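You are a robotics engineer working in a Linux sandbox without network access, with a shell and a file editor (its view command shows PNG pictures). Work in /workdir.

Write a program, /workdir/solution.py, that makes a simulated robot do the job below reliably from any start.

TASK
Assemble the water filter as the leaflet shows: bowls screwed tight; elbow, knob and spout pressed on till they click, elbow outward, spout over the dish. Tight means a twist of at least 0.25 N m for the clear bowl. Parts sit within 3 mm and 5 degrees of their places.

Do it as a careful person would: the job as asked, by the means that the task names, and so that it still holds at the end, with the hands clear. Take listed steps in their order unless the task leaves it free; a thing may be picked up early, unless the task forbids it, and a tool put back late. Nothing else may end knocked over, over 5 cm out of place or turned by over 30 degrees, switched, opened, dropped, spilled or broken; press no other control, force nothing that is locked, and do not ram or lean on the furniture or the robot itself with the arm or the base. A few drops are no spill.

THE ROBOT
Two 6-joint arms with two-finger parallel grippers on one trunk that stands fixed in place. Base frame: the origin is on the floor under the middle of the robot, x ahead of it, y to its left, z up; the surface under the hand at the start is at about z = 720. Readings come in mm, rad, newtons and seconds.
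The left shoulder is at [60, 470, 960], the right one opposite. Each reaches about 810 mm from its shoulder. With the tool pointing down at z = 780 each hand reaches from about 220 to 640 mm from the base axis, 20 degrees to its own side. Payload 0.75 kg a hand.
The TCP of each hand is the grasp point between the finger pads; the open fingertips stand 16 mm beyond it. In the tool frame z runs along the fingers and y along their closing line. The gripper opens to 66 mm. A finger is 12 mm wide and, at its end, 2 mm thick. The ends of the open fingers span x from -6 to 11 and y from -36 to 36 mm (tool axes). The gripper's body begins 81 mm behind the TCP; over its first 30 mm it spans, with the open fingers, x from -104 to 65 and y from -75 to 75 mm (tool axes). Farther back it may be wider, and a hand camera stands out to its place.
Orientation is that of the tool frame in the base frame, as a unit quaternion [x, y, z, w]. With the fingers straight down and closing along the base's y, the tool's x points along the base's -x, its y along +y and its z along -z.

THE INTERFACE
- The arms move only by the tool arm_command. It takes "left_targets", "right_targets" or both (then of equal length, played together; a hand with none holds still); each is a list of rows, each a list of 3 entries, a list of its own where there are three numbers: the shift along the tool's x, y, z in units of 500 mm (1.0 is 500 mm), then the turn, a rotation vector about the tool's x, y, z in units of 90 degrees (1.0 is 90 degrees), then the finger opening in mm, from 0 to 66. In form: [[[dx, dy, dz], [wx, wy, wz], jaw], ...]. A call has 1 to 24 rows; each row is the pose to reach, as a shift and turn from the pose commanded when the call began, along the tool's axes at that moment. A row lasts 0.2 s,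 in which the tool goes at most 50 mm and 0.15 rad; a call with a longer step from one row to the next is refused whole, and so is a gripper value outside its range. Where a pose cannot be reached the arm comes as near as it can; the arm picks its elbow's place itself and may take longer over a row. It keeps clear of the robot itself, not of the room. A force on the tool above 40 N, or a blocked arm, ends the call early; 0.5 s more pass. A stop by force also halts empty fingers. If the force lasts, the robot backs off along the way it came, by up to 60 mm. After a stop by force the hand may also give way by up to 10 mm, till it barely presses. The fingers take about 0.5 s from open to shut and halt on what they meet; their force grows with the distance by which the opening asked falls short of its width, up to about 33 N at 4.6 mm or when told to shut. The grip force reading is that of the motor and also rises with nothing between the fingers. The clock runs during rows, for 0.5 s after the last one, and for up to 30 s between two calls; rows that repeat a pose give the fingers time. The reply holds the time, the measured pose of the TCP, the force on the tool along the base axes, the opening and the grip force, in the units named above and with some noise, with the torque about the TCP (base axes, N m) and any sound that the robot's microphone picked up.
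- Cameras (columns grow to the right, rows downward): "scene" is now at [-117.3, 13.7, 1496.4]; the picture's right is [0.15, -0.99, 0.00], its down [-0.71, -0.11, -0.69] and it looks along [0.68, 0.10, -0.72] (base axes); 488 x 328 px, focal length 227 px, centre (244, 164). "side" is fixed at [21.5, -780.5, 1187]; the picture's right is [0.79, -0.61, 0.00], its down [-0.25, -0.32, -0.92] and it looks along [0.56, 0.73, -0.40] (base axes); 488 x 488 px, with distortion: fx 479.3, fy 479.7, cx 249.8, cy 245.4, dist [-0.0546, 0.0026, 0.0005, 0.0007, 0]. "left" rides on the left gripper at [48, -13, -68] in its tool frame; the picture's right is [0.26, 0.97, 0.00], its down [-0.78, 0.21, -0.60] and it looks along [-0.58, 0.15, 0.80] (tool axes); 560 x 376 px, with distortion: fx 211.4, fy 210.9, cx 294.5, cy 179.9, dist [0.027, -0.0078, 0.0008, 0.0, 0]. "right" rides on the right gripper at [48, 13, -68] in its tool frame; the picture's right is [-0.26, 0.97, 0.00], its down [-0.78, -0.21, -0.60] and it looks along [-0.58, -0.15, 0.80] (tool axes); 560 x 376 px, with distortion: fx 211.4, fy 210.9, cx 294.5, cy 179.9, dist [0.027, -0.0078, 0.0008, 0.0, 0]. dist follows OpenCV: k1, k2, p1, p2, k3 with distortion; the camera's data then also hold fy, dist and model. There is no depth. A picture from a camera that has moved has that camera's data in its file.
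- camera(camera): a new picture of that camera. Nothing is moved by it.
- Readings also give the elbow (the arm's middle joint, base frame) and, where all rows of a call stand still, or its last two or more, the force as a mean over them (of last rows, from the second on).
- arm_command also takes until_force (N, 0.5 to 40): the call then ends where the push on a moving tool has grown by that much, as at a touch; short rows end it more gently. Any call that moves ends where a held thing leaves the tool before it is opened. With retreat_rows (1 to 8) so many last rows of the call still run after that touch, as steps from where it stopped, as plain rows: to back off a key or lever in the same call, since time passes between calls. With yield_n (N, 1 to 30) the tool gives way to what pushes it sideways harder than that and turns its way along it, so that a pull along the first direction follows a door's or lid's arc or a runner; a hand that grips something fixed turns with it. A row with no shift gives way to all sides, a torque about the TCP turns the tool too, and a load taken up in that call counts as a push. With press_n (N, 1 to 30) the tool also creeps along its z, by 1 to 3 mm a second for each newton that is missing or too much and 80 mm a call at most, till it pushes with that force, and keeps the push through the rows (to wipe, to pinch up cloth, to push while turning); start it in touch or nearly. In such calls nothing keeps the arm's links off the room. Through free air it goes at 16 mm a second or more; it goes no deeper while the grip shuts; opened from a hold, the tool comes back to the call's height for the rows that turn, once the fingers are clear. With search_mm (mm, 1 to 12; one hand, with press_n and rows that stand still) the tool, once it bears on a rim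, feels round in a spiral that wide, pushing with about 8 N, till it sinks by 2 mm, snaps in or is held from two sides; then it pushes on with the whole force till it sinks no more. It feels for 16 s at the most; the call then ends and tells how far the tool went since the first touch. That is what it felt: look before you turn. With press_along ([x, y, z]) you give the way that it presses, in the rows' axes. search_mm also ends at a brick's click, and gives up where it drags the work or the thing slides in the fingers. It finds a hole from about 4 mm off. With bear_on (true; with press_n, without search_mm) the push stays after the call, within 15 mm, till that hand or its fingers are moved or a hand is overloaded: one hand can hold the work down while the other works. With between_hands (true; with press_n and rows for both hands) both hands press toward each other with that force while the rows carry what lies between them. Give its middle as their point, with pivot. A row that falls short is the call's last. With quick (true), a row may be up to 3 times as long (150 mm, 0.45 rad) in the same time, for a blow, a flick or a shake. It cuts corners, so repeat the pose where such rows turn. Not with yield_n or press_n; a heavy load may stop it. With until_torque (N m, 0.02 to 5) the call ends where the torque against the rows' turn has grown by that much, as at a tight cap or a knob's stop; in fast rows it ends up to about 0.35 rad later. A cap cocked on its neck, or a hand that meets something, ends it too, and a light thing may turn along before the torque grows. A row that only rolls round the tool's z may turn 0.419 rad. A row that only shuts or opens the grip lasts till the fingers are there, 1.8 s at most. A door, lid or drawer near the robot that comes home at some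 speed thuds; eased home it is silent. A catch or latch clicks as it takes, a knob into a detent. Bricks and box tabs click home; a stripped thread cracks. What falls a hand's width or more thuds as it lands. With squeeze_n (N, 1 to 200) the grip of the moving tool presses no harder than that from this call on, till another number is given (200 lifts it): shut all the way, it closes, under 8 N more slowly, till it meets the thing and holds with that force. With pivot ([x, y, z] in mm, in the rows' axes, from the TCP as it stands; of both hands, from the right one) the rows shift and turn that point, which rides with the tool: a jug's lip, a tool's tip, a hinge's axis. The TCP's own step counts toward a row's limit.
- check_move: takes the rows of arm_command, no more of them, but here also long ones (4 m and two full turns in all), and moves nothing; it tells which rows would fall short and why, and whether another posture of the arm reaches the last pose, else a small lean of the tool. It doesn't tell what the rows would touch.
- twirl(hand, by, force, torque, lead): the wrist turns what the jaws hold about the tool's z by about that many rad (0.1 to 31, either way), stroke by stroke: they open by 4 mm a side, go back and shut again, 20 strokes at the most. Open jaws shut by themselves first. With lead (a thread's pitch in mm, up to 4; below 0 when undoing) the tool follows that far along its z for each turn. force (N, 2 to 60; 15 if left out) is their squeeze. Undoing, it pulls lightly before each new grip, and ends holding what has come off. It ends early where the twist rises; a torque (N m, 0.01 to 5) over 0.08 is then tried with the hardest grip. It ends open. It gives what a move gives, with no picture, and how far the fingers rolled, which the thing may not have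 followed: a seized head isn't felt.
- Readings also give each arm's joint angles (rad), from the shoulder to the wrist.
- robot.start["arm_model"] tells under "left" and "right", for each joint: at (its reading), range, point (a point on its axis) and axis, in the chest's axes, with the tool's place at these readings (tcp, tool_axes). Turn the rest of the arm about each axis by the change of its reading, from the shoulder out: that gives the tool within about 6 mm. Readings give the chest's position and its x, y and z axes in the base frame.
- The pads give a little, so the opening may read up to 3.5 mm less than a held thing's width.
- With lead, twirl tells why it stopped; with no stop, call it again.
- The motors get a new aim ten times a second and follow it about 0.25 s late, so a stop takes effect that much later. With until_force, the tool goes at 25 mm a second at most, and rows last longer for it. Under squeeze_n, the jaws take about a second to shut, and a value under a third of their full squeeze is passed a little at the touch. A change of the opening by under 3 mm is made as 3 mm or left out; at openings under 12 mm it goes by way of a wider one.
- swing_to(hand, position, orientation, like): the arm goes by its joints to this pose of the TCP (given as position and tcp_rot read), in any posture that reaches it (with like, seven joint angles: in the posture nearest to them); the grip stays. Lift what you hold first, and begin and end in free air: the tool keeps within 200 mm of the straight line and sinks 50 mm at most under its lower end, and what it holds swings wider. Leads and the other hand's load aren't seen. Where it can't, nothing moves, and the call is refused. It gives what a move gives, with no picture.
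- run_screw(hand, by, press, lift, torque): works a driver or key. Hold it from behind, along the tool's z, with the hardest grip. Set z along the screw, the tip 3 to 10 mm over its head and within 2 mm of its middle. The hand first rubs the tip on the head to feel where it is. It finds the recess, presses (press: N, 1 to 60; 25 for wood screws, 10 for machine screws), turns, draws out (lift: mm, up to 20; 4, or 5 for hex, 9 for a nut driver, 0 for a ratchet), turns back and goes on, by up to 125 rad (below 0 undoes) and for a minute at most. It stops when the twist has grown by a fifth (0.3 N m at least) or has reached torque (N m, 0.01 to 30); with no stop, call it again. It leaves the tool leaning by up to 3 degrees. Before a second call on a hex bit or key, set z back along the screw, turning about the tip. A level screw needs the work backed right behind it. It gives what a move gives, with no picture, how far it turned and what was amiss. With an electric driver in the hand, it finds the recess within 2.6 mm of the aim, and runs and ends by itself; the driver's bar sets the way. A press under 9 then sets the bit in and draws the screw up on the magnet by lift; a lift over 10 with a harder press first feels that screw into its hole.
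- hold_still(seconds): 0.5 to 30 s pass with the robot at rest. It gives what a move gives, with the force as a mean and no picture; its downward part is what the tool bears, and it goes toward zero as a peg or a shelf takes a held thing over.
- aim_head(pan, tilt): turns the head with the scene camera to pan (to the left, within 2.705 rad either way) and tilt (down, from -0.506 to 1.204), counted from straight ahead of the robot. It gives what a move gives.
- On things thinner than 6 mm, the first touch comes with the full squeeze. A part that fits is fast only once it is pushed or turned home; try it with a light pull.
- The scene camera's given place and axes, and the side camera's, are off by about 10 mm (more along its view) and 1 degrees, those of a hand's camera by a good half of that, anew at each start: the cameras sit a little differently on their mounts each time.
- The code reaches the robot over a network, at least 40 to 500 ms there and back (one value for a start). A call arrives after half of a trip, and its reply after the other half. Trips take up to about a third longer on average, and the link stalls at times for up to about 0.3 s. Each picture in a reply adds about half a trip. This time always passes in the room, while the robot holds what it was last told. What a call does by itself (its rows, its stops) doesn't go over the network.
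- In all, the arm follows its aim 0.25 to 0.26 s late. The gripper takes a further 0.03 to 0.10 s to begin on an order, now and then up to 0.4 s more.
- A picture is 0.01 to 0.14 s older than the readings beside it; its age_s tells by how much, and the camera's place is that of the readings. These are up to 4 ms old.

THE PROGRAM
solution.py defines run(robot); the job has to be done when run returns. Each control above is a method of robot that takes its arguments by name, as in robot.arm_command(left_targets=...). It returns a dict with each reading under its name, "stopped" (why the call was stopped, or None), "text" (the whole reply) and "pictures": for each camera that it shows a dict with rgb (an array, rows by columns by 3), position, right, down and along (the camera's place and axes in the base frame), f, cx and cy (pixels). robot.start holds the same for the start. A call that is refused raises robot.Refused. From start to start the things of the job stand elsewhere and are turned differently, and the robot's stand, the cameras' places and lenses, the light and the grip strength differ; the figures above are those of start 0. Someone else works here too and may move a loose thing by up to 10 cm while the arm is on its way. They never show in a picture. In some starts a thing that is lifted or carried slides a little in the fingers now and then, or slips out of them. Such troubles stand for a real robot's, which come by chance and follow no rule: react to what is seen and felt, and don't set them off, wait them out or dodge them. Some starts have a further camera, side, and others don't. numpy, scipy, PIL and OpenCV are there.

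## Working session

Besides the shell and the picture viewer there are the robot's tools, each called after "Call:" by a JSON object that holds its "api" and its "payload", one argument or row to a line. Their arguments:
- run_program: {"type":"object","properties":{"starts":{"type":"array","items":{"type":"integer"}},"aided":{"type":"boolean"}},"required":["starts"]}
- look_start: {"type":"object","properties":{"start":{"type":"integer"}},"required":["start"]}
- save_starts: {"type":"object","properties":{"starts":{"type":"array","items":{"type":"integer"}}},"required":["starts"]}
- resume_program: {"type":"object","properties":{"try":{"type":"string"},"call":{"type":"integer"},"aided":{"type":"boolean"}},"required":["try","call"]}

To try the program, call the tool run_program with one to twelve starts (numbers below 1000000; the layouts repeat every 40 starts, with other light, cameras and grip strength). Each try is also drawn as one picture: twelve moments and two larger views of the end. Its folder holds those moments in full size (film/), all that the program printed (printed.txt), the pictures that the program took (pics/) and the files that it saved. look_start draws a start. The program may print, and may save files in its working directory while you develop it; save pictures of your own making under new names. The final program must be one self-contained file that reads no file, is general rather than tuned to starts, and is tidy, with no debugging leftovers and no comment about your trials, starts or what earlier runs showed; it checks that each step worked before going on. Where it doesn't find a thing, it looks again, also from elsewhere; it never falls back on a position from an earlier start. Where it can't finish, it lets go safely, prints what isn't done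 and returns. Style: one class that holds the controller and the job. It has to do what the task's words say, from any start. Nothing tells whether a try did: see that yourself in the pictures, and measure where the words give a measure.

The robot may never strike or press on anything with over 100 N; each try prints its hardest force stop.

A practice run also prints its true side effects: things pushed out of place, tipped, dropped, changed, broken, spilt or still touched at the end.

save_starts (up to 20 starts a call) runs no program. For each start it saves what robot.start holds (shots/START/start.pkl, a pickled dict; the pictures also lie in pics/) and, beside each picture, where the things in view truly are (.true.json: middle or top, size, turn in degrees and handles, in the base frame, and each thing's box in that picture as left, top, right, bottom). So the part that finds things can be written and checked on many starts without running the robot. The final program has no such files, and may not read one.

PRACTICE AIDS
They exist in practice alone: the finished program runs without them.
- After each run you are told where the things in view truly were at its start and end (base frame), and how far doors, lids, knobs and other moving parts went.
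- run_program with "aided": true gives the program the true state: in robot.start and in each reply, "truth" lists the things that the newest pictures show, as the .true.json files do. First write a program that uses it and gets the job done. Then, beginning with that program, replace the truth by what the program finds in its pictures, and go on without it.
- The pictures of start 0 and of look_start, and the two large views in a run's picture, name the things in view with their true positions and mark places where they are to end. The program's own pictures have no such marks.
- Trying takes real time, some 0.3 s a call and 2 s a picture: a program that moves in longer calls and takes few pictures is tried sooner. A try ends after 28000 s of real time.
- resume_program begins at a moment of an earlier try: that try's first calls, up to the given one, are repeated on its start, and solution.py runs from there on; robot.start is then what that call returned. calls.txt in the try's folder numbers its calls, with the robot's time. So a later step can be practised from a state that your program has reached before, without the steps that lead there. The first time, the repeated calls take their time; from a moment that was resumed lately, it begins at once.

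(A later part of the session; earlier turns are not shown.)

```bash
cd /workdir; cat > tmp/truth.py <<'E'
import json,glob,pickle
for s in range(40):
    T={}
    for f in glob.glob(f'shots/{s}/pics/*.true.json'):
        for t in json.load(open(f))['things']:
            T[(t['name'],tuple(t['centre']))]=t
    d=pickle.load(open(f'shots/{s}/start.pkl','rb'))
    print(s,list(d['pictures']),len(T), d['left_position'],d['right_position'])
    if s<6:
      for k in sorted(T): t=T[k]; print('   ',t['name'],t['centre'],t['size'],t['yaw'],t['tilt'],t['foot_top_z'])
E
python3 tmp/truth.py
python3 -c "
from PIL import Image
for j in range(2):
  W=Image.new('RGB',(5*400,4*330))
  for i in range(20):
    s=j*20+i
    W.paste(Image.open(f'shots/{s}/pics/000_side.png').crop((44,100,444,430)),((i%5)*400,(i//5)*330))
  W.save(f'tmp/sides{j}.png')
"
```

```text
0 ['scene', 'right', 'left', 'side'] 15 [316.6, 158.2, 1058.8] [331.3, -121.3, 1033.2]
    blue inlet elbow [455.0, -432.0, 729.0] [36.0, 19.0, 34.0] -60.0 92 [717.0, 740.0]
    carbon candle [491.0, 352.0, 767.0] [41.0, 41.0, 95.0] 129.0 0 [720.0, 815.0]
    ceramic candle [382.0, 397.0, 767.0] [41.0, 41.0, 95.0] -106.0 0 [720.0, 815.0]
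    chrome spout [689.0, -293.0, 730.0] [90.0, 42.0, 157.0] -14.0 89 [698.0, 762.0]
    clear bowl [391.0, 258.0, 748.0] [58.0, 58.0, 99.0] -57.0 92 [717.0, 779.0]
    clear bowl [637.0, 153.0, 748.0] [58.0, 58.0, 99.0] 56.0 92 [717.0, 779.0]
    clear bowl [658.0, 455.0, 748.0] [58.0, 58.0, 99.0] 155.0 92 [717.0, 779.0]
    drip dish [544.0, -294.0, 732.0] [56.0, 56.0, 24.0] -94.0 0 [720.0, 744.0]
    drip grid [418.0, -246.0, 727.0] [56.0, 56.0, 14.0] -118.0 0 [720.0, 734.0]
    filter base [525.0, 2.0, 746.0] [447.0, 100.0, 52.0] -90.0 0 [720.0, 772.0]
    green knob [557.0, -381.0, 730.0] [28.0, 28.0, 21.0] 80.0 0 [720.0, 741.0]
    red seal ring [413.0, 131.0, 734.0] [58.0, 58.0, 4.0] -87.0 0 [732.0, 736.0]
    red seal ring [414.0, -56.0, 734.0] [58.0, 58.0, 4.0] -86.0 0 [732.0, 736.0]
    red seal ring [415.0, 55.0, 734.0] [58.0, 58.0, 4.0] -94.0 0 [732.0, 736.0]
    sediment candle [644.0, 362.0, 767.0] [41.0, 41.0, 95.0] -2.0 0 [720.0, 815.0]
1 ['scene', 'right', 'left', 'side'] 15 [318.2, 334.5, 1059.2] [286.4, -19.1, 1003.8]
    blue inlet elbow [615.0, -167.0, 729.0] [36.0, 19.0, 34.0] -180.0 92 [717.0, 740.0]
    carbon candle [291.0, 484.0, 767.0] [41.0, 41.0, 95.0] 110.0 0 [720.0, 815.0]
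    ceramic candle [298.0, 377.0, 767.0] [41.0, 41.0, 95.0] 129.0 0 [720.0, 815.0]
    chrome spout [591.0, -356.0, 734.0] [90.0, 42.0, 157.0] 3.0 97 [691.0, 778.0]
    clear bowl [486.0, 494.0, 748.0] [58.0, 58.0, 99.0] -176.0 92 [717.0, 779.0]
    clear bowl [537.0, 204.0, 748.0] [58.0, 58.0, 99.0] -112.0 92 [717.0, 779.0]
    clear bowl [629.0, 400.0, 748.0] [58.0, 58.0, 99.0] -167.0 92 [717.0, 779.0]
    drip dish [542.0, -49.0, 732.0] [56.0, 56.0, 24.0] 20.0 0 [720.0, 744.0]
    drip grid [320.0, -230.0, 727.0] [56.0, 56.0, 14.0] 86.0 0 [720.0, 734.0]
    filter base [425.0, 52.0, 746.0] [447.0, 100.0, 52.0] -90.0 0 [720.0, 772.0]
    green knob [298.0, -298.0, 730.0] [28.0, 28.0, 21.0] -52.0 0 [720.0, 741.0]
    red seal ring [314.0, 3.0, 734.0] [58.0, 58.0, 4.0] -90.0 0 [732.0, 736.0]
    red seal ring [314.0, 177.0, 734.0] [58.0, 58.0, 4.0] -90.0 0 [732.0, 736.0]
    red seal ring [316.0, 80.0, 734.0] [58.0, 58.0, 4.0] -93.0 0 [732.0, 736.0]
    sediment candle [398.0, 395.0, 767.0] [41.0, 41.0, 95.0] -97.0 0 [720.0, 815.0]
2 ['scene', 'right', 'left', 'side'] 16 [267.2, 112.9, 1067.6] [329.9, -124.7, 1039.5]
    blue inlet elbow [588.0, -284.0, 729.0] [36.0, 19.0, 34.0] 14.0 92 [717.0, 740.0]
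    carbon candle [303.0, 406.0, 767.0] [41.0, 41.0, 95.0] -122.0 0 [720.0, 815.0]
    ceramic candle [550.0, 84.0, 767.0] [41.0, 41.0, 95.0] 8.0 0 [720.0, 815.0]
    chrome spout [585.0, -469.0, 730.0] [90.0, 42.0, 157.0] -33.0 88 [698.0, 762.0]
    clear bowl [406.0, 397.0, 748.0] [58.0, 58.0, 99.0] -37.0 92 [717.0, 779.0]
    clear bowl [437.0, 224.0, 748.0] [58.0, 58.0, 99.0] -122.0 92 [717.0, 779.0]
    clear bowl [647.0, 314.0, 748.0] [58.0, 58.0, 99.0] 17.0 92 [717.0, 779.0]
    drip dish [440.0, -420.0, 732.0] [56.0, 56.0, 24.0] 25.0 0 [720.0, 744.0]
    drip grid [319.0, -253.0, 727.0] [56.0, 56.0, 14.0] -66.0 0 [720.0, 734.0]
    filter base [425.0, -98.0, 746.0] [447.0, 100.0, 52.0] -90.0 0 [720.0, 772.0]
    green knob [664.0, -325.0, 730.0] [28.0, 28.0, 21.0] -92.0 0 [720.0, 741.0]
    leaflet [689.0, -16.0, 853.0] [420.0, 193.0, 265.0] -89.0 0 [720.0, 985.0]
    red seal ring [314.0, -147.0, 734.0] [58.0, 58.0, 4.0] -90.0 0 [732.0, 736.0]
    red seal ring [314.0, -60.0, 734.0] [58.0, 58.0, 4.0] -90.0 0 [732.0, 736.0]
    red seal ring [316.0, 31.0, 734.0] [58.0, 58.0, 4.0] -93.0 0 [732.0, 736.0]
    sediment candle [530.0, -62.0, 767.0] [41.0, 41.0, 95.0] -148.0 0 [720.0, 815.0]
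3 ['scene', 'right', 'left', 'side'] 16 [326.0, 137.7, 1007.0] [334.0, -111.7, 1023.0]
    blue inlet elbow [332.0, -290.0, 729.0] [36.0, 19.0, 34.0] 2.0 92 [717.0, 740.0]
    carbon candle [658.0, 298.0, 767.0] [41.0, 41.0, 95.0] -70.0 0 [720.0, 815.0]
    ceramic candle [436.0, 317.0, 767.0] [41.0, 41.0, 95.0] 164.0 0 [720.0, 815.0]
    chrome spout [515.0, -412.0, 738.0] [90.0, 42.0, 157.0] 163.0 93 [699.0, 776.0]
    clear bowl [320.0, 190.0, 748.0] [58.0, 58.0, 99.0] 145.0 92 [717.0, 779.0]
    clear bowl [332.0, 416.0, 748.0] [58.0, 58.0, 99.0] -162.0 92 [717.0, 779.0]
    clear bowl [337.0, 311.0, 748.0] [58.0, 58.0, 99.0] -155.0 92 [717.0, 779.0]
    drip dish [448.0, -345.0, 732.0] [56.0, 56.0, 24.0] 10.0 0 [720.0, 744.0]
    drip grid [268.0, -188.0, 727.0] [56.0, 56.0, 14.0] 20.0 0 [720.0, 734.0]
    filter base [425.0, -48.0, 746.0] [447.0, 100.0, 52.0] -90.0 0 [720.0, 772.0]
    green knob [512.0, -23.0, 730.0] [28.0, 28.0, 21.0] 93.0 0 [720.0, 741.0]
    leaflet [657.0, 16.0, 853.0] [420.0, 193.0, 265.0] -87.0 0 [720.0, 985.0]
    red seal ring [311.0, 67.0, 734.0] [58.0, 58.0, 4.0] -86.0 0 [732.0, 736.0]
    red seal ring [314.0, -97.0, 734.0] [58.0, 58.0, 4.0] -90.0 0 [732.0, 736.0]
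    red seal ring [314.0, -22.0, 734.0] [58.0, 58.0, 4.0] -86.0 0 [732.0, 736.0]
    sediment candle [510.0, 224.0, 767.0] [41.0, 41.0, 95.0] 76.0 0 [720.0, 815.0]
4 ['scene', 'right', 'left', 'side'] 15 [278.0, 81.5, 1055.8] [326.8, -134.2, 1057.4]
    blue inlet elbow [666.0, -536.0, 729.0] [36.0, 19.0, 34.0] 118.0 92 [717.0, 740.0]
    carbon candle [474.0, 214.0, 767.0] [41.0, 41.0, 95.0] -61.0 0 [720.0, 815.0]
    ceramic candle [591.0, -72.0, 767.0] [41.0, 41.0, 95.0] -65.0 0 [720.0, 815.0]
    chrome spout [468.0, -568.0, 730.0] [90.0, 42.0, 157.0] 116.0 93 [691.0, 768.0]
    clear bowl [368.0, 339.0, 748.0] [58.0, 58.0, 99.0] 49.0 92 [717.0, 779.0]
    clear bowl [588.0, 132.0, 748.0] [58.0, 58.0, 99.0] -4.0 92 [717.0, 779.0]
    clear bowl [673.0, 239.0, 748.0] [58.0, 58.0, 99.0] -84.0 92 [717.0, 779.0]
    drip dish [578.0, -306.0, 732.0] [56.0, 56.0, 24.0] -126.0 0 [720.0, 744.0]
    drip grid [421.0, -431.0, 727.0] [56.0, 56.0, 14.0] -9.0 0 [720.0, 734.0]
    filter base [475.0, -148.0, 746.0] [447.0, 100.0, 52.0] -90.0 0 [720.0, 772.0]
    green knob [567.0, -212.0, 730.0] [28.0, 28.0, 21.0] 37.0 0 [720.0, 741.0]
    red seal ring [360.0, -202.0, 734.0] [58.0, 58.0, 4.0] -90.0 0 [732.0, 736.0]
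    red seal ring [362.0, -112.0, 734.0] [58.0, 58.0, 4.0] -91.0 0 [732.0, 736.0]
    red seal ring [364.0, -23.0, 734.0] [58.0, 58.0, 4.0] -90.0 0 [732.0, 736.0]
    sediment candle [391.0, 205.0, 767.0] [41.0, 41.0, 95.0] 173.0 0 [720.0, 815.0]
5 ['scene', 'right', 'left', 'side'] 15 [331.3, 124.3, 1042.4] [323.2, -143.0, 1058.4]
    blue inlet elbow [576.0, -111.0, 729.0] [36.0, 19.0, 34.0] 129.0 92 [717.0, 740.0]
    carbon candle [362.0, 139.0, 767.0] [41.0, 41.0, 95.0] -151.0 0 [720.0, 815.0]
    ceramic candle [595.0, 49.0, 767.0] [41.0, 41.0, 95.0] 18.0 0 [720.0, 815.0]
    chrome spout [412.0, -494.0, 730.0] [90.0, 42.0, 157.0] -78.0 93 [691.0, 768.0]
    clear bowl [425.0, 424.0, 748.0] [58.0, 58.0, 99.0] 160.0 92 [717.0, 779.0]
    clear bowl [560.0, 186.0, 748.0] [58.0, 58.0, 99.0] -10.0 92 [717.0, 779.0]
    clear bowl [584.0, 360.0, 748.0] [58.0, 58.0, 99.0] 68.0 92 [717.0, 779.0]
    drip dish [477.0, -377.0, 732.0] [56.0, 56.0, 24.0] 78.0 0 [720.0, 744.0]
    drip grid [741.0, -325.0, 727.0] [56.0, 56.0, 14.0] 128.0 0 [720.0, 734.0]
    filter base [475.0, -98.0, 746.0] [447.0, 100.0, 52.0] -90.0 0 [720.0, 772.0]
    green knob [334.0, -237.0, 730.0] [28.0, 28.0, 21.0] 47.0 0 [720.0, 741.0]
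    red seal ring [361.0, 30.0, 734.0] [58.0, 58.0, 4.0] -86.0 0 [732.0, 736.0]
    red seal ring [363.0, -73.0, 734.0] [58.0, 58.0, 4.0] -89.0 0 [732.0, 736.0]
    red seal ring [364.0, -147.0, 734.0] [58.0, 58.0, 4.0] -90.0 0 [732.0, 736.0]
    sediment candle [438.0, 205.0, 767.0] [41.0, 41.0, 95.0] -100.0 0 [720.0, 815.0]
6 ['scene', 'right', 'left', 'side'] 15 [360.6, 211.5, 1057.5] [280.0, -70.9, 1042.8]
7 ['scene', 'right', 'left', 'side'] 16 [425.8, 386.7, 1017.4] [343.9, -76.2, 1019.8]
8 ['scene', 'right', 'left', 'side'] 15 [315.5, 160.8, 1058.9] [329.1, -126.6, 1009.2]
9 ['scene', 'right', 'left', 'side'] 15 [335.3, 111.9, 1031.1] [351.9, -226.1, 1059.0]
10 ['scene', 'right', 'left', 'side'] 16 [331.7, 122.0, 1047.6] [438.5, -231.4, 959.2]
11 ['scene', 'right', 'left', 'side'] 15 [386.1, 157.5, 957.8] [325.9, -134.9, 1004.8]
12 ['scene', 'right', 'left', 'side'] 16 [445.4, 295.7, 1018.9] [338.6, -97.8, 986.1]
13 ['scene', 'right', 'left', 'side'] 16 [441.7, 341.6, 990.9] [343.6, -76.8, 973.5]
14 ['scene', 'right', 'left', 'side'] 16 [355.1, 220.5, 998.6] [330.8, -122.2, 1036.2]
15 ['scene', 'right', 'left', 'side'] 16 [323.3, 143.9, 1055.8] [372.6, -188.1, 1019.7]
16 ['scene', 'right', 'left', 'side'] 16 [358.9, 213.5, 1010.4] [336.8, -103.7, 1001.2]
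17 ['scene', 'right', 'left', 'side'] 16 [378.3, 176.7, 973.7] [332.0, -119.1, 986.6]
18 ['scene', 'right', 'left', 'side'] 15 [333.6, 118.0, 1004.4] [316.1, -157.1, 1050.2]
19 ['scene', 'right', 'left', 'side'] 16 [409.4, 267.5, 1018.1] [344.9, -74.4, 974.5]
20 ['scene', 'right', 'left', 'side'] 16 [332.3, 120.9, 989.0] [371.4, -189.8, 971.0]
21 ['scene', 'right', 'left', 'side'] 15 [393.3, 351.1, 1022.1] [343.4, -76.2, 1004.3]
22 ['scene', 'right', 'left', 'side'] 15 [424.3, 421.5, 1006.1] [285.3, -36.4, 1057.6]
23 ['scene', 'right', 'left', 'side'] 15 [334.8, 113.8, 1020.8] [310.3, -169.1, 1052.6]
24 ['scene', 'right', 'left', 'side'] 16 [354.1, 222.2, 1064.4] [342.5, -79.7, 989.3]
25 ['scene', 'right', 'left', 'side'] 16 [331.6, 124.0, 1000.8] [426.1, -269.2, 1006.0]
26 ['scene', 'right', 'left', 'side'] 15 [333.5, 117.0, 976.8] [318.5, -153.6, 1058.1]
27 ['scene', 'right', 'left', 'side'] 16 [438.0, 362.9, 1005.9] [350.2, -27.3, 993.0]
28 ['scene', 'right', 'left', 'side'] 16 [331.6, 124.3, 1016.8] [411.2, -266.9, 1046.8]
29 ['scene', 'right', 'left', 'side'] 15 [424.8, 222.8, 970.0] [337.1, -101.3, 976.8]
30 ['scene', 'right', 'left', 'side'] 15 [349.1, 230.8, 1032.8] [282.8, -51.9, 937.1]
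31 ['scene', 'right', 'left', 'side'] 16 [433.8, 296.7, 958.0] [348.7, -47.4, 1028.7]
32 ['scene', 'right', 'left', 'side'] 15 [415.0, 282.6, 1027.1] [277.6, -77.9, 1036.2]
33 ['scene', 'right', 'left', 'side'] 16 [387.9, 155.3, 979.9] [371.5, -190.1, 1025.5]
34 ['scene', 'right', 'left', 'side'] 16 [279.9, 72.9, 1044.7] [423.3, -316.4, 978.6]
35 ['scene', 'right', 'left', 'side'] 15 [333.3, 116.6, 980.4] [310.1, -169.0, 1048.5]
36 ['scene', 'right', 'left', 'side'] 15 [329.5, 127.2, 984.1] [324.3, -140.5, 1029.2]
37 ['scene', 'right', 'left', 'side'] 16 [351.3, 226.3, 1033.0] [348.3, -44.2, 965.4]
38 ['scene', 'right', 'left', 'side'] 16 [287.7, 31.7, 1056.6] [497.5, -468.5, 905.4]
39 ['scene', 'right', 'left', 'side'] 16 [267.3, 112.8, 1061.2] [325.5, -136.3, 1017.2]
```

View /workdir/tmp/sides0.png

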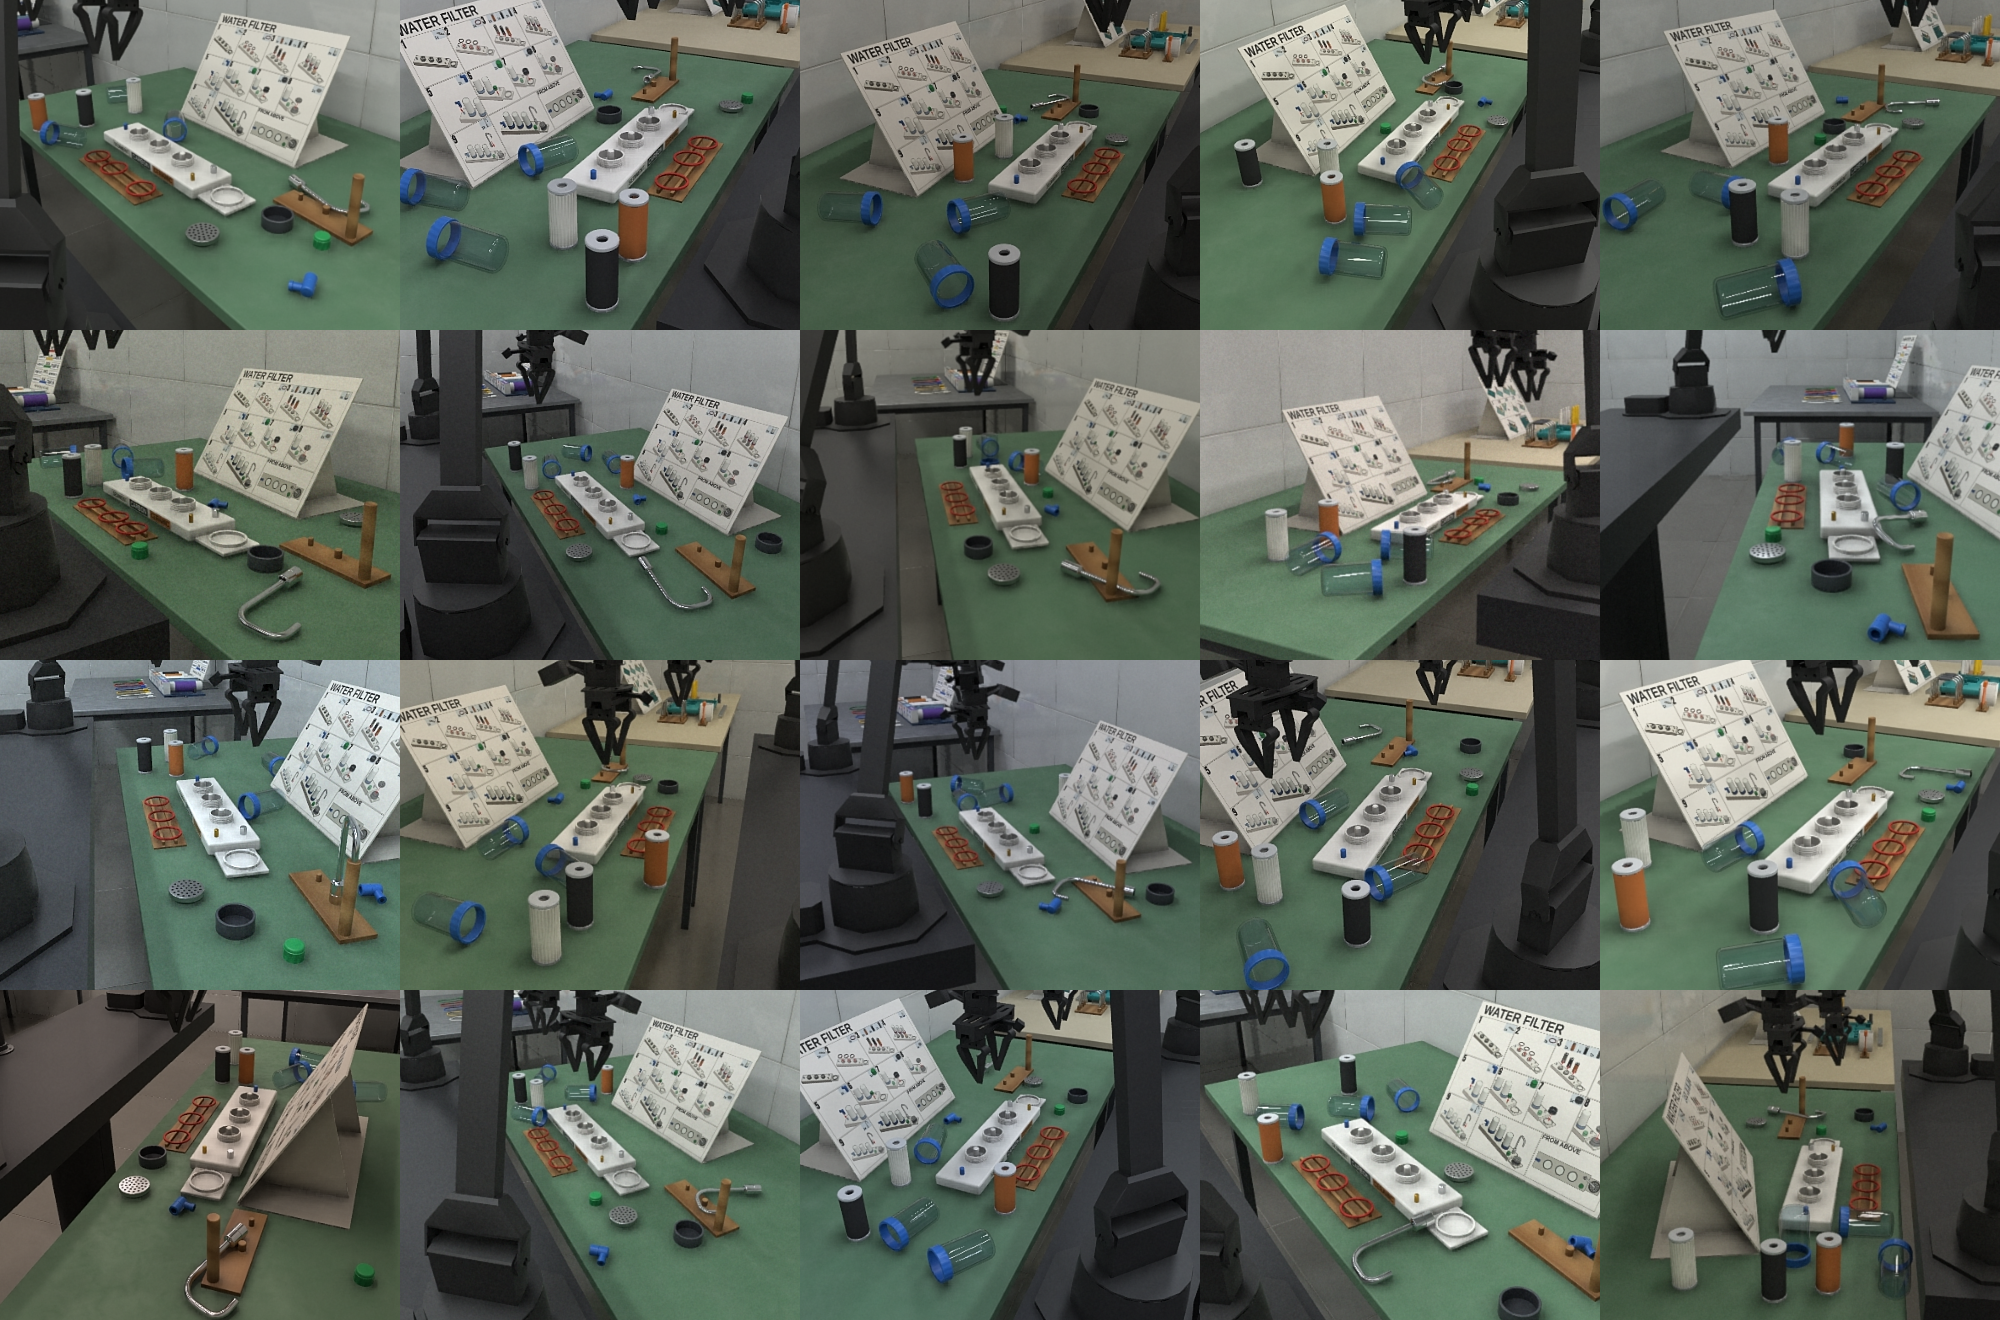

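View /workdir/tmp/sides1.png

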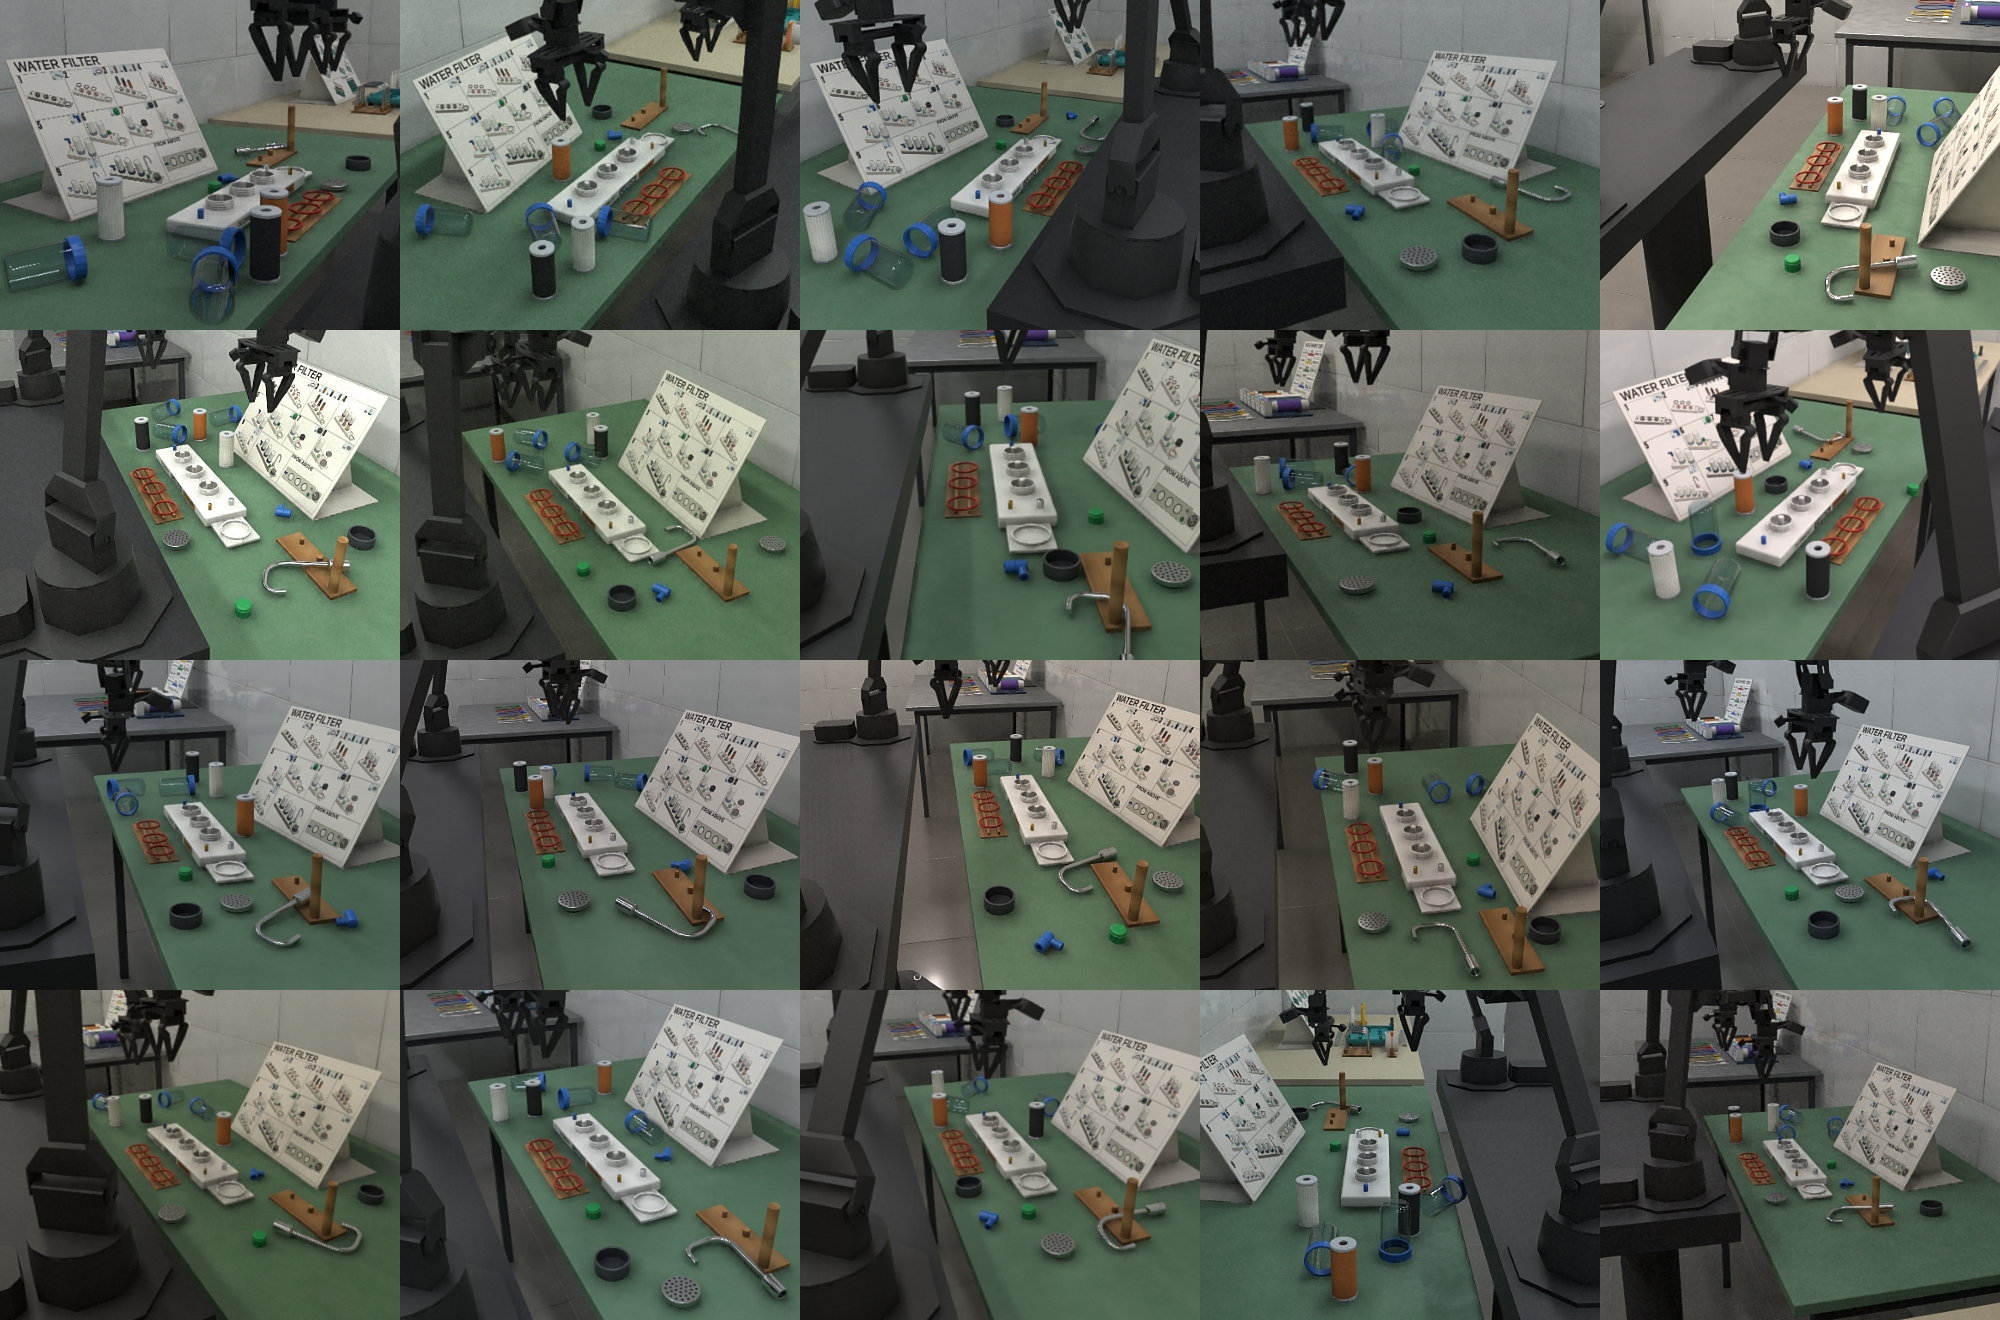

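```bash
cd /workdir; cat > tmp/truth.py <<'E'
import json,glob,pickle
def truth(s):
    T={}
    for f in glob.glob(f'/workdir/shots/{s}/pics/*.true.json'):
        for t in json.load(open(f))['things']:
            T[(t['name'],tuple(t['centre']))]=t
    return [T[k] for k in sorted(T)]
if __name__=='__main__':
  for s in range(40):
    T=truth(s)
    o=f'{s:2d}'
    for n in ['filter base','chrome spout','blue inlet elbow','leaflet']:
        for t in T:
            if t['name']==n: o+=f" {n.split()[-1]} {[int(x) for x in t['centre']]} y{int(t['yaw'])} t{t['tilt']}"
    o+=' | '+' '.join(f"{t['name'].split()[-1]}:t{t['tilt']},z{int(t['centre'][2])}" for t in T if (t['name'].split()[-1] in('candle','dish','grid','knob','ring') and t['tilt']!=0) or (t['name']=='clear bowl' and (t['tilt']!=92 or t['centre'][2]!=748)))
    print(o)
  import numpy as np
  for n in ['bowl','candle','dish','grid','knob','elbow','spout','ring']:
    P=np.array([t['centre'] for s in range(40) for t in truth(s) if t['name'].endswith(n)])
    print(n,len(P),P.min(0),P.max(0))
E
python3 tmp/truth.py
```

```text
 0 base [525, 2, 746] y-90 t0 spout [689, -293, 730] y-14 t89 elbow [455, -432, 729] y-60 t92 | 
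 1 base [425, 52, 746] y-90 t0 spout [591, -356, 734] y3 t97 elbow [615, -167, 729] y-180 t92 | 
 2 base [425, -98, 746] y-90 t0 spout [585, -469, 730] y-33 t88 elbow [588, -284, 729] y14 t92 leaflet [689, -16, 853] y-89 t0 | 
 3 base [425, -48, 746] y-90 t0 spout [515, -412, 738] y163 t93 elbow [332, -290, 729] y2 t92 leaflet [657, 16, 853] y-87 t0 | 
 4 base [475, -148, 746] y-90 t0 spout [468, -568, 730] y116 t93 elbow [666, -536, 729] y118 t92 | 
 5 base [475, -98, 746] y-90 t0 spout [412, -494, 730] y-78 t93 elbow [576, -111, 729] y129 t92 | 
 6 base [425, -48, 746] y-90 t0 spout [425, -384, 730] y-7 t93 elbow [544, -44, 729] y159 t92 | 
 7 base [425, 2, 746] y-90 t0 spout [533, -355, 730] y36 t90 elbow [525, -74, 729] y-155 t92 leaflet [716, 15, 853] y-84 t0 | bowl:t0,z769
 8 base [525, -48, 746] y-90 t0 spout [654, -413, 735] y166 t94 elbow [518, -360, 729] y-72 t92 | 
 9 base [475, -48, 746] y-90 t0 spout [573, -169, 734] y-50 t79 elbow [498, -458, 729] y155 t92 | 
10 base [425, -48, 746] y-90 t0 spout [520, -414, 806] y-90 t0 elbow [596, -374, 729] y81 t92 leaflet [716, -63, 853] y-89 t0 | 
11 base [475, -98, 746] y-90 t0 spout [572, -485, 733] y-171 t89 elbow [630, -159, 729] y-172 t92 | 
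12 base [425, -48, 746] y-90 t0 spout [502, -356, 730] y-140 t90 elbow [402, -372, 729] y-49 t92 leaflet [715, -89, 853] y-94 t0 | 
13 base [425, 2, 746] y-90 t0 spout [653, -401, 730] y-31 t93 elbow [480, -327, 729] y-135 t92 leaflet [693, 10, 853] y-89 t0 | 
14 base [425, 2, 746] y-90 t0 spout [338, -371, 730] y85 t93 elbow [274, -314, 729] y177 t92 leaflet [701, -35, 853] y-90 t0 | 
15 base [425, -48, 746] y-90 t0 spout [525, -435, 735] y-25 t97 elbow [408, -312, 729] y173 t92 leaflet [594, -61, 853] y-92 t0 | 
16 base [425, 52, 746] y-90 t0 spout [587, -295, 733] y-112 t89 elbow [269, -311, 729] y53 t92 leaflet [710, 77, 853] y-85 t0 | 
17 base [425, 2, 746] y-90 t0 spout [665, -415, 730] y0 t93 elbow [568, -23, 729] y-6 t92 leaflet [722, 67, 853] y-90 t0 | 
18 base [475, -148, 746] y-90 t0 spout [367, -334, 735] y-97 t97 elbow [608, -482, 733] y73 t111 | 
19 base [375, 52, 746] y-90 t0 spout [468, -376, 730] y-114 t90 elbow [241, -284, 729] y155 t92 leaflet [585, 176, 853] y-77 t0 | bowl:t0,z769
20 base [475, -98, 746] y-90 t0 spout [635, -494, 730] y-43 t89 elbow [569, -186, 729] y-16 t92 leaflet [757, -67, 853] y-98 t0 | 
21 base [475, 52, 746] y-90 t0 spout [334, -260, 726] y65 t90 elbow [581, -118, 729] y129 t92 | 
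22 base [375, 52, 746] y-90 t0 spout [266, -299, 730] y173 t93 elbow [378, -388, 729] y-116 t92 | 
23 base [425, -98, 746] y-90 t0 spout [688, -372, 730] y12 t93 elbow [307, -302, 729] y49 t92 | 
24 base [475, 2, 746] y-90 t0 spout [565, -386, 734] y-75 t96 elbow [346, -142, 729] y-64 t92 leaflet [715, -41, 853] y-89 t0 | 
25 base [375, -98, 746] y-90 t0 spout [427, -459, 735] y-126 t97 elbow [509, -257, 729] y-133 t92 leaflet [646, -95, 853] y-89 t0 | 
26 base [475, -98, 746] y-90 t0 spout [545, -294, 730] y100 t93 elbow [440, -439, 729] y28 t92 | 
27 base [375, 2, 746] y-90 t0 spout [428, -424, 733] y164 t89 elbow [343, -275, 729] y93 t92 leaflet [666, -22, 853] y-79 t0 | 
28 base [425, -148, 746] y-90 t0 spout [650, -478, 730] y168 t93 elbow [428, -580, 729] y58 t92 leaflet [722, -103, 853] y-84 t0 | 
29 base [475, -48, 746] y-90 t0 spout [643, -435, 733] y-115 t89 elbow [577, -227, 729] y68 t92 | bowl:t0,z769
30 base [475, 2, 746] y-90 t0 spout [517, -409, 735] y-67 t97 elbow [602, -426, 729] y-17 t92 | 
31 base [425, 2, 746] y-90 t0 spout [465, -376, 734] y31 t94 elbow [557, -234, 733] y-40 t77 leaflet [705, -62, 853] y-84 t0 | 
32 base [475, 52, 746] y-90 t0 spout [539, -211, 730] y-76 t93 elbow [401, -385, 729] y134 t92 | 
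33 base [475, -98, 746] y-90 t0 spout [448, -429, 730] y179 t93 elbow [580, -275, 729] y-135 t92 leaflet [725, -161, 853] y-92 t0 | 
34 base [475, -98, 746] y-90 t0 spout [552, -522, 733] y168 t89 elbow [682, -389, 729] y98 t92 leaflet [746, -115, 853] y-87 t0 | bowl:t0,z769
35 base [425, -48, 746] y-90 t0 spout [500, -439, 732] y27 t94 elbow [523, -195, 729] y147 t92 | 
36 base [475, -48, 746] y-90 t0 spout [505, -435, 730] y178 t89 elbow [600, -72, 729] y-37 t92 | 
37 base [425, 52, 746] y-90 t0 spout [542, -336, 730] y-91 t90 elbow [295, -228, 729] y51 t92 leaflet [712, -13, 853] y-90 t0 | 
38 base [375, -148, 746] y-90 t0 spout [485, -555, 731] y41 t93 elbow [284, -353, 729] y80 t92 leaflet [670, -170, 853] y-98 t0 | bowl:t0,z769
39 base [425, -98, 746] y-90 t0 spout [483, -459, 734] y-121 t96 elbow [525, -256, 729] y156 t92 leaflet [720, -113, 853] y-83 t0 | 
bowl 120 [209. -30. 748.] [716. 547. 769.]
candle 120 [273. -72. 767.] [712. 544. 767.]
dish 40 [ 282. -523.  732.] [690. -49. 732.]
grid 40 [ 251. -508.  727.] [ 746. -131.  727.]
knob 40 [ 278. -478.  730.] [710.  26. 730.]
elbow 40 [ 241. -580.  729.] [682. -23. 733.]
spout 40 [ 266. -568.  726.] [ 689. -169.  806.]
ring 120 [ 260. -205.  734.] [415. 182. 734.]
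```

```bash
cd /workdir; mkdir -p dev; cat > dev/kin.py <<'E'
import numpy as np
from scipy.spatial.transform import Rotation as Rot
def rx(a): c,s=np.cos(a),np.sin(a); return np.array([[1,0,0],[0,c,-s],[0,s,c]])
def ry(a): c,s=np.cos(a),np.sin(a); return np.array([[c,0,s],[0,1,0],[-s,0,c]])
def rz(a): c,s=np.cos(a),np.sin(a); return np.array([[c,-s,0],[s,c,0],[0,0,1]])
SG={'left':-1,'right':1}
def fk(hand,q):
    s=SG[hand]; p=np.array([60,-470.*s,960])
    R=rz(s*q[0])@ry(q[1]); p=p+R@[60,0,300]
    R=R@ry(q[3]); p=p+R@[0,0,300]
    R=R@rz(s*q[4])@ry(q[5])@rz(s*q[6])
    return p+R@[0,0,199.7],R
if __name__=='__main__':
    import pickle
    for s in range(0,40,8):
        d=pickle.load(open(f'/workdir/shots/{s}/start.pkl','rb'))
        for h in SG:
            for q in (d[h+'_joint angles'],d['arm_model'][h]['at']):
                p,R=fk(h,q); print(s,h,np.round(p-d[h+'_position'],1),np.round(np.degrees(Rot.from_matrix(R.T@Rot.from_quat(d[h+'_tcp_rot']).as_matrix()).as_rotvec()),2))
        for c,p in d['pictures'].items(): print('   ',c,p['rgb'].shape,p['f'],p['cx'],p['cy'],p.get('dist'),p['position'])
        for h in SG:
            R=Rot.from_quat(d[h+'_tcp_rot']).as_matrix(); c=d['pictures'][h]
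            print('   ',np.round(R.T@(c['position']-d[h+'_position']),1),np.round(R.T@c['along'],3),np.round(R.T@c['right'],3))
E
python3 dev/kin.py
cat > solution.py <<'E'
import os, sys, time, numpy as np
def run(robot):
    print(os.getcwd(), os.listdir('.'), os.path.exists('/workdir/dev/kin.py'), sys.version, os.cpu_count())
    print([a for a in dir(robot) if not a.startswith('_')])
    t=time.time()
    r=robot.arm_command(left_targets=[[[0,0,0.02],[0,0,0],66]])
    print(time.time()-t); print(r['text']); print({k:(v if k not in('pictures','text','truth') else type(v)) for k,v in r.items()}, list(r['pictures']))
    t=time.time()
    r=robot.camera(camera='left')
    print(time.time()-t); print(r['text']); print(list(r), list(r['pictures']))
    print(r.get('truth')[:2] if isinstance(r.get('truth'),list) else r.get('truth'))
    r=robot.check_move(left_targets=[[[-0.9,0,0.02],[0,0,0],66]])
    print(r['text'],list(r))
E
```

```text
0 left [ 0.6  0.  -0.8] [ 0.05 -0.09  0.06]
0 left [ 0.1 -0.4 -0.1] [-0.05 -0.06  0.01]
0 right [ 0.3  0.7 -0.4] [ 0.09 -0.08  0.06]
0 right [ 0.3  0.4 -0.1] [ 0.05 -0.05  0.03]
    scene (328, 488, 3) 227.1 244.0 164.0 None [-117.3   13.7 1496.4]
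    right (376, 560, 3) 211.4 294.5 179.9 [ 0.027  -0.0078  0.0008  0.      0.    ] [ 283.6 -107.2 1101.5]
    left (376, 560, 3) 211.4 294.5 179.9 [ 0.027  -0.0078  0.0008  0.      0.    ] [ 271.1  145.4 1126.4]
    side (488, 488, 3) 479.3 249.8 245.4 [-0.0546  0.0026  0.0005  0.0007  0.    ] [  21.5 -780.5 1187. ]
    [ 46.4 -11.8 -67.2] [-0.577  0.154  0.802] [0.259 0.966 0.001]
    [ 48.6  13.1 -67.9] [-0.577 -0.151  0.802] [-0.254  0.967 -0.001]
8 left [ 0.3 -0.2  0. ] [-0.04 -0.02 -0.12]
8 left [ 0.2 -0.4  0.1] [-0.07 -0.05 -0.07]
8 right [-0.2  0.4 -0.5] [ 0.   -0.15  0.05]
8 right [ 0.3  0.2 -0.2] [ 0.03 -0.06  0.01]
    scene (328, 488, 3) 185.6 244.0 164.0 None [-119.9    6.8 1491.5]
    right (376, 560, 3) 211.4 294.5 179.9 [ 0.027  -0.0078  0.0008  0.      0.    ] [ 281.5 -114.2 1077.7]
    left (376, 560, 3) 211.4 294.5 179.9 [ 0.027  -0.0078  0.0008  0.      0.    ] [ 268.6  148.3 1126.8]
    side (488, 488, 3) 624.4 249.8 245.4 [-0.0546  0.0026  0.0005  0.0007  0.    ] [ -63.  1251.4 1130.1]
    [ 47.8 -11.4 -67.5] [-0.577  0.151  0.803] [0.256 0.967 0.003]
    [ 48.5  11.4 -68. ] [-0.577 -0.154  0.802] [-0.256  0.967  0.001]
16 left [ 0.1 -0.5 -0. ] [-0.05 -0.02  0.01]
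16 left [ 0.2 -0.3 -0.1] [-0.02  0.02 -0.02]
16 right [ 0.7  0.3 -0. ] [ 0.08 -0.01  0.06]
16 right [ 0.1  0.5 -0.1] [ 0.07 -0.06  0.05]
    scene (328, 488, 3) 192.4 244.0 164.0 None [-119.4   -9.3 1492.5]
    right (376, 560, 3) 211.4 294.5 179.9 [ 0.027  -0.0078  0.0008  0.      0.    ] [ 289.1  -89.4 1069.8]
    left (376, 560, 3) 211.4 294.5 179.9 [ 0.027  -0.0078  0.0008  0.      0.    ] [ 312.9  200.8 1078.6]
    side (488, 488, 3) 403.3 249.8 245.4 [-0.0546  0.0026  0.0005  0.0007  0.    ] [  44.6 -791.8 1258.7]
    [ 47.2 -11.9 -67.5] [-0.578  0.152  0.802] [0.257 0.966 0.002]
    [ 48.6  13.2 -68.2] [-0.577 -0.153  0.802] [-0.255  0.967  0.   ]
24 left [ 0.4 -0.3  0.2] [-0.05  0.02  0.06]
24 left [ 0.5 -0.4 -0. ] [ 0.02 -0.01  0.03]
24 right [ 0.   0.5 -0.2] [ 0.02 -0.08  0.05]
24 right [ 0.2  0.3 -0.2] [ 0.01 -0.08  0.03]
    scene (328, 488, 3) 226.2 244.0 164.0 None [-116.7  -11.2 1496.8]
    right (376, 560, 3) 211.4 294.5 179.9 [ 0.027  -0.0078  0.0008  0.      0.    ] [ 296.8  -65.6 1057.7]
    left (376, 560, 3) 211.4 294.5 179.9 [ 0.027  -0.0078  0.0008  0.      0.    ] [ 307.9  208.  1132.5]
    side (488, 488, 3) 624.4 249.8 245.4 [-0.0546  0.0026  0.0005  0.0007  0.    ] [  697.  -1218.5  1317.5]
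    [ 47.2 -13.5 -67.5] [-0.577  0.154  0.802] [ 0.256  0.967 -0.002]
    [ 46.6  13.1 -68. ] [-0.576 -0.152  0.803] [-0.257  0.966 -0.001]
32 left [ 0.8 -0.1  0.1] [0.06 0.05 0.  ]
32 left [ 0.4 -0.5  0.1] [ 0.04  0.01 -0.1 ]
32 right [0.  0.8 0.5] [0.13 0.   0.06]
32 right [ 0.2  0.3 -0. ] [ 0.03 -0.09 -0.04]
    scene (328, 488, 3) 240.8 244.0 164.0 None [-130.9   14.4 1479.8]
    right (376, 560, 3) 211.4 294.5 179.9 [ 0.027  -0.0078  0.0008  0.      0.    ] [ 231.9  -63.6 1104.6]
    left (376, 560, 3) 211.4 294.5 179.9 [ 0.027  -0.0078  0.0008  0.      0.    ] [ 368.8  268.2 1095.6]
    side (488, 488, 3) 394.4 249.8 245.4 [-0.0546  0.0026  0.0005  0.0007  0.    ] [ 258.6 -828.  1199.2]
    [ 47.5 -13.8 -67.8] [-0.578  0.153  0.802] [ 0.256  0.967 -0.   ]
    [ 46.3  13.3 -68.2] [-0.577 -0.153  0.803] [-0.256  0.967 -0.   ]
```

Call:
{"api": "run_program", "payload": {
  "starts": [0],
  "aided": true
}}

```text
start 0: the program ran to its end; ended at 1 s after 3 calls; force stops 0; side effects: none; picture: runs/004_start0/film.png
truly, at the start (base frame, mm): red seal ring middle [413.0, 131.0, 734.0], turned -87.0 degrees; sediment candle middle [644.0, 362.0, 767.0], turned -2.0 degrees; red seal ring middle [415.0, 55.0, 734.0], turned -94.0 degrees; carbon candle middle [491.0, 352.0, 767.0], turned 129.0 degrees; red seal ring middle [414.0, -56.0, 734.0], turned -86.0 degrees; ceramic candle middle [382.0, 397.0, 767.0], turned -106.0 degrees; drip dish middle [544.0, -294.0, 732.0], turned -94.0 degrees; drip grid middle [418.0, -246.0, 727.0], turned -118.0 degrees; clear bowl middle [391.0, 258.0, 748.0], turned -57.0 degrees; clear bowl middle [658.0, 455.0, 748.0], turned 155.0 degrees; clear bowl middle [637.0, 153.0, 748.0], turned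 56.0 degrees; blue inlet elbow middle [455.0, -432.0, 729.0], turned -60.0 degrees; green knob middle [557.0, -381.0, 730.0], turned 80.0 degrees; chrome spout middle [689.0, -293.0, 730.0], turned -14.0 degrees; filter base middle [525.0, 2.0, 746.0], turned -90.0 degrees
truly, at the end (base frame, mm): red seal ring middle [413.0, 131.0, 734.0], turned -87.0 degrees; sediment candle middle [644.0, 362.0, 767.0], turned -2.0 degrees; red seal ring middle [415.0, 55.0, 734.0], turned -94.0 degrees; carbon candle middle [491.0, 352.0, 767.0], turned 129.0 degrees; red seal ring middle [414.0, -56.0, 734.0], turned -86.0 degrees; ceramic candle middle [382.0, 397.0, 767.0], turned -106.0 degrees; drip dish middle [544.0, -294.0, 732.0], turned -94.0 degrees; drip grid middle [418.0, -246.0, 727.0], turned -118.0 degrees; clear bowl middle [391.0, 258.0, 748.0], turned -57.0 degrees; clear bowl middle [658.0, 455.0, 748.0], turned 155.0 degrees; clear bowl middle [637.0, 153.0, 748.0], turned 56.0 degrees; blue inlet elbow middle [455.0, -432.0, 729.0], turned -60.0 degrees; green knob middle [557.0, -381.0, 730.0], turned 80.0 degrees; chrome spout middle [689.0, -293.0, 730.0], turned -14.0 degrees; filter base middle [525.0, 2.0, 746.0], turned -90.0 degrees
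rkdir/runs/004_start0 ['.link', 'solution.py', 'printed.txt', 'pics'] True 3.13.15 (main, Aug  5 2026, 12:25:43) [GCC 15.3.0] 2
['Refused', 'start']
0.41364192962646484
clock: 0.8
left_position: [316.9, 157.6, 1050.9]
left_tcp_rot: [0.002, 1.0, 0.008, -0.006]
left_wrist_force: [1.3, -2.1, 2.0]
left_moment: [0.03, 0.03, -0.03]
left_width: 65.9
left_grasp_force: 0.0
left_joint angles: [0.881, 0.168, 0.0, 1.389, 0.0, 1.606, 0.878]
left_elbow: [129.1, 386.1, 1246.1]
right_position: [331.3, -121.3, 1033.2]
right_tcp_rot: [-0.002, 1.0, -0.009, -0.007]
right_wrist_force: [0.4, -0.2, 0.2]
right_moment: [-0.08, 0.02, -0.02]
right_width: 65.9
right_grasp_force: 0.0
right_joint angles: [0.909, 0.304, 0.0, 1.253, 0.002, 1.607, 0.904]
right_elbow: [149.9, -353.8, 1229.0]
left joints allow a turn about the tool's z of: [3.84, -2.094]
chest position: [0.1, 0.1, 960.1]
chest axes: [[1.0, 0.0, 0.0], [0.0, 1.0, 0.0], [0.0, 0.0, 1.0]]
head pan, tilt: [0.152, 0.808]
{'stopped': None, 'text': <class 'str'>, 'clock': 0.8, 'left_position': [316.9, 157.6, 1050.9], 'left_tcp_rot': [0.002, 1.0, 0.008, -0.006], 'left_wrist_force': [1.3, -2.1, 2.0], 'left_moment': [0.03, 0.03, -0.03], 'left_width': 65.9, 'left_grasp_force': 0.0, 'left_joint angles': [0.881, 0.168, 0.0, 1.389, 0.0, 1.606, 0.878], 'left_elbow': [129.1, 386.1, 1246.1], 'right_position': [331.3, -121.3, 1033.2], 'right_tcp_rot': [-0.002, 1.0, -0.009, -0.007], 'right_wrist_force': [0.4, -0.2, 0.2], 'right_moment': [-0.08, 0.02, -0.02], 'right_width': 65.9, 'right_grasp_force': 0.0, 'right_joint angles': [0.909, 0.304, 0.0, 1.253, 0.002, 1.607, 0.904], 'right_elbow': [149.9, -353.8, 1229.0], "left joints allow a turn about the tool's z of": [3.84, -2.094], 'chest position': [0.1, 0.1, 960.1], 'chest axes': [[1.0, 0.0, 0.0], [0.0, 1.0, 0.0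], [0.0, 0.0, 1.0]], 'head pan, tilt': [0.152, 0.808], 'truth': <class 'list'>, 'pictures': <class 'dict'>} []
0.6005816459655762
taken
['stopped', 'text', 'taken', 'truth', 'pictures'] ['left']
[{'name': 'red seal ring', 'centre': [413.0, 131.0, 734.0], 'size': [58.0, 58.0, 4.0], 'yaw': -87.0, 'tilt': 0, 'foot_top_z': [732.0, 736.0]}, {'name': 'sediment candle', 'centre': [644.0, 362.0, 767.0], 'size': [41.0, 41.0, 95.0], 'yaw': -2.0, 'tilt': 0, 'foot_top_z': [720.0, 815.0]}]
left hand would fall short: row 1 (row 1: the arm is stretched; short by 278.0 mm and 0.0 rad; no clear posture reaches the last pose from here) ['stopped', 'text', 'left hand would fall short', 'truth', 'pictures']
```

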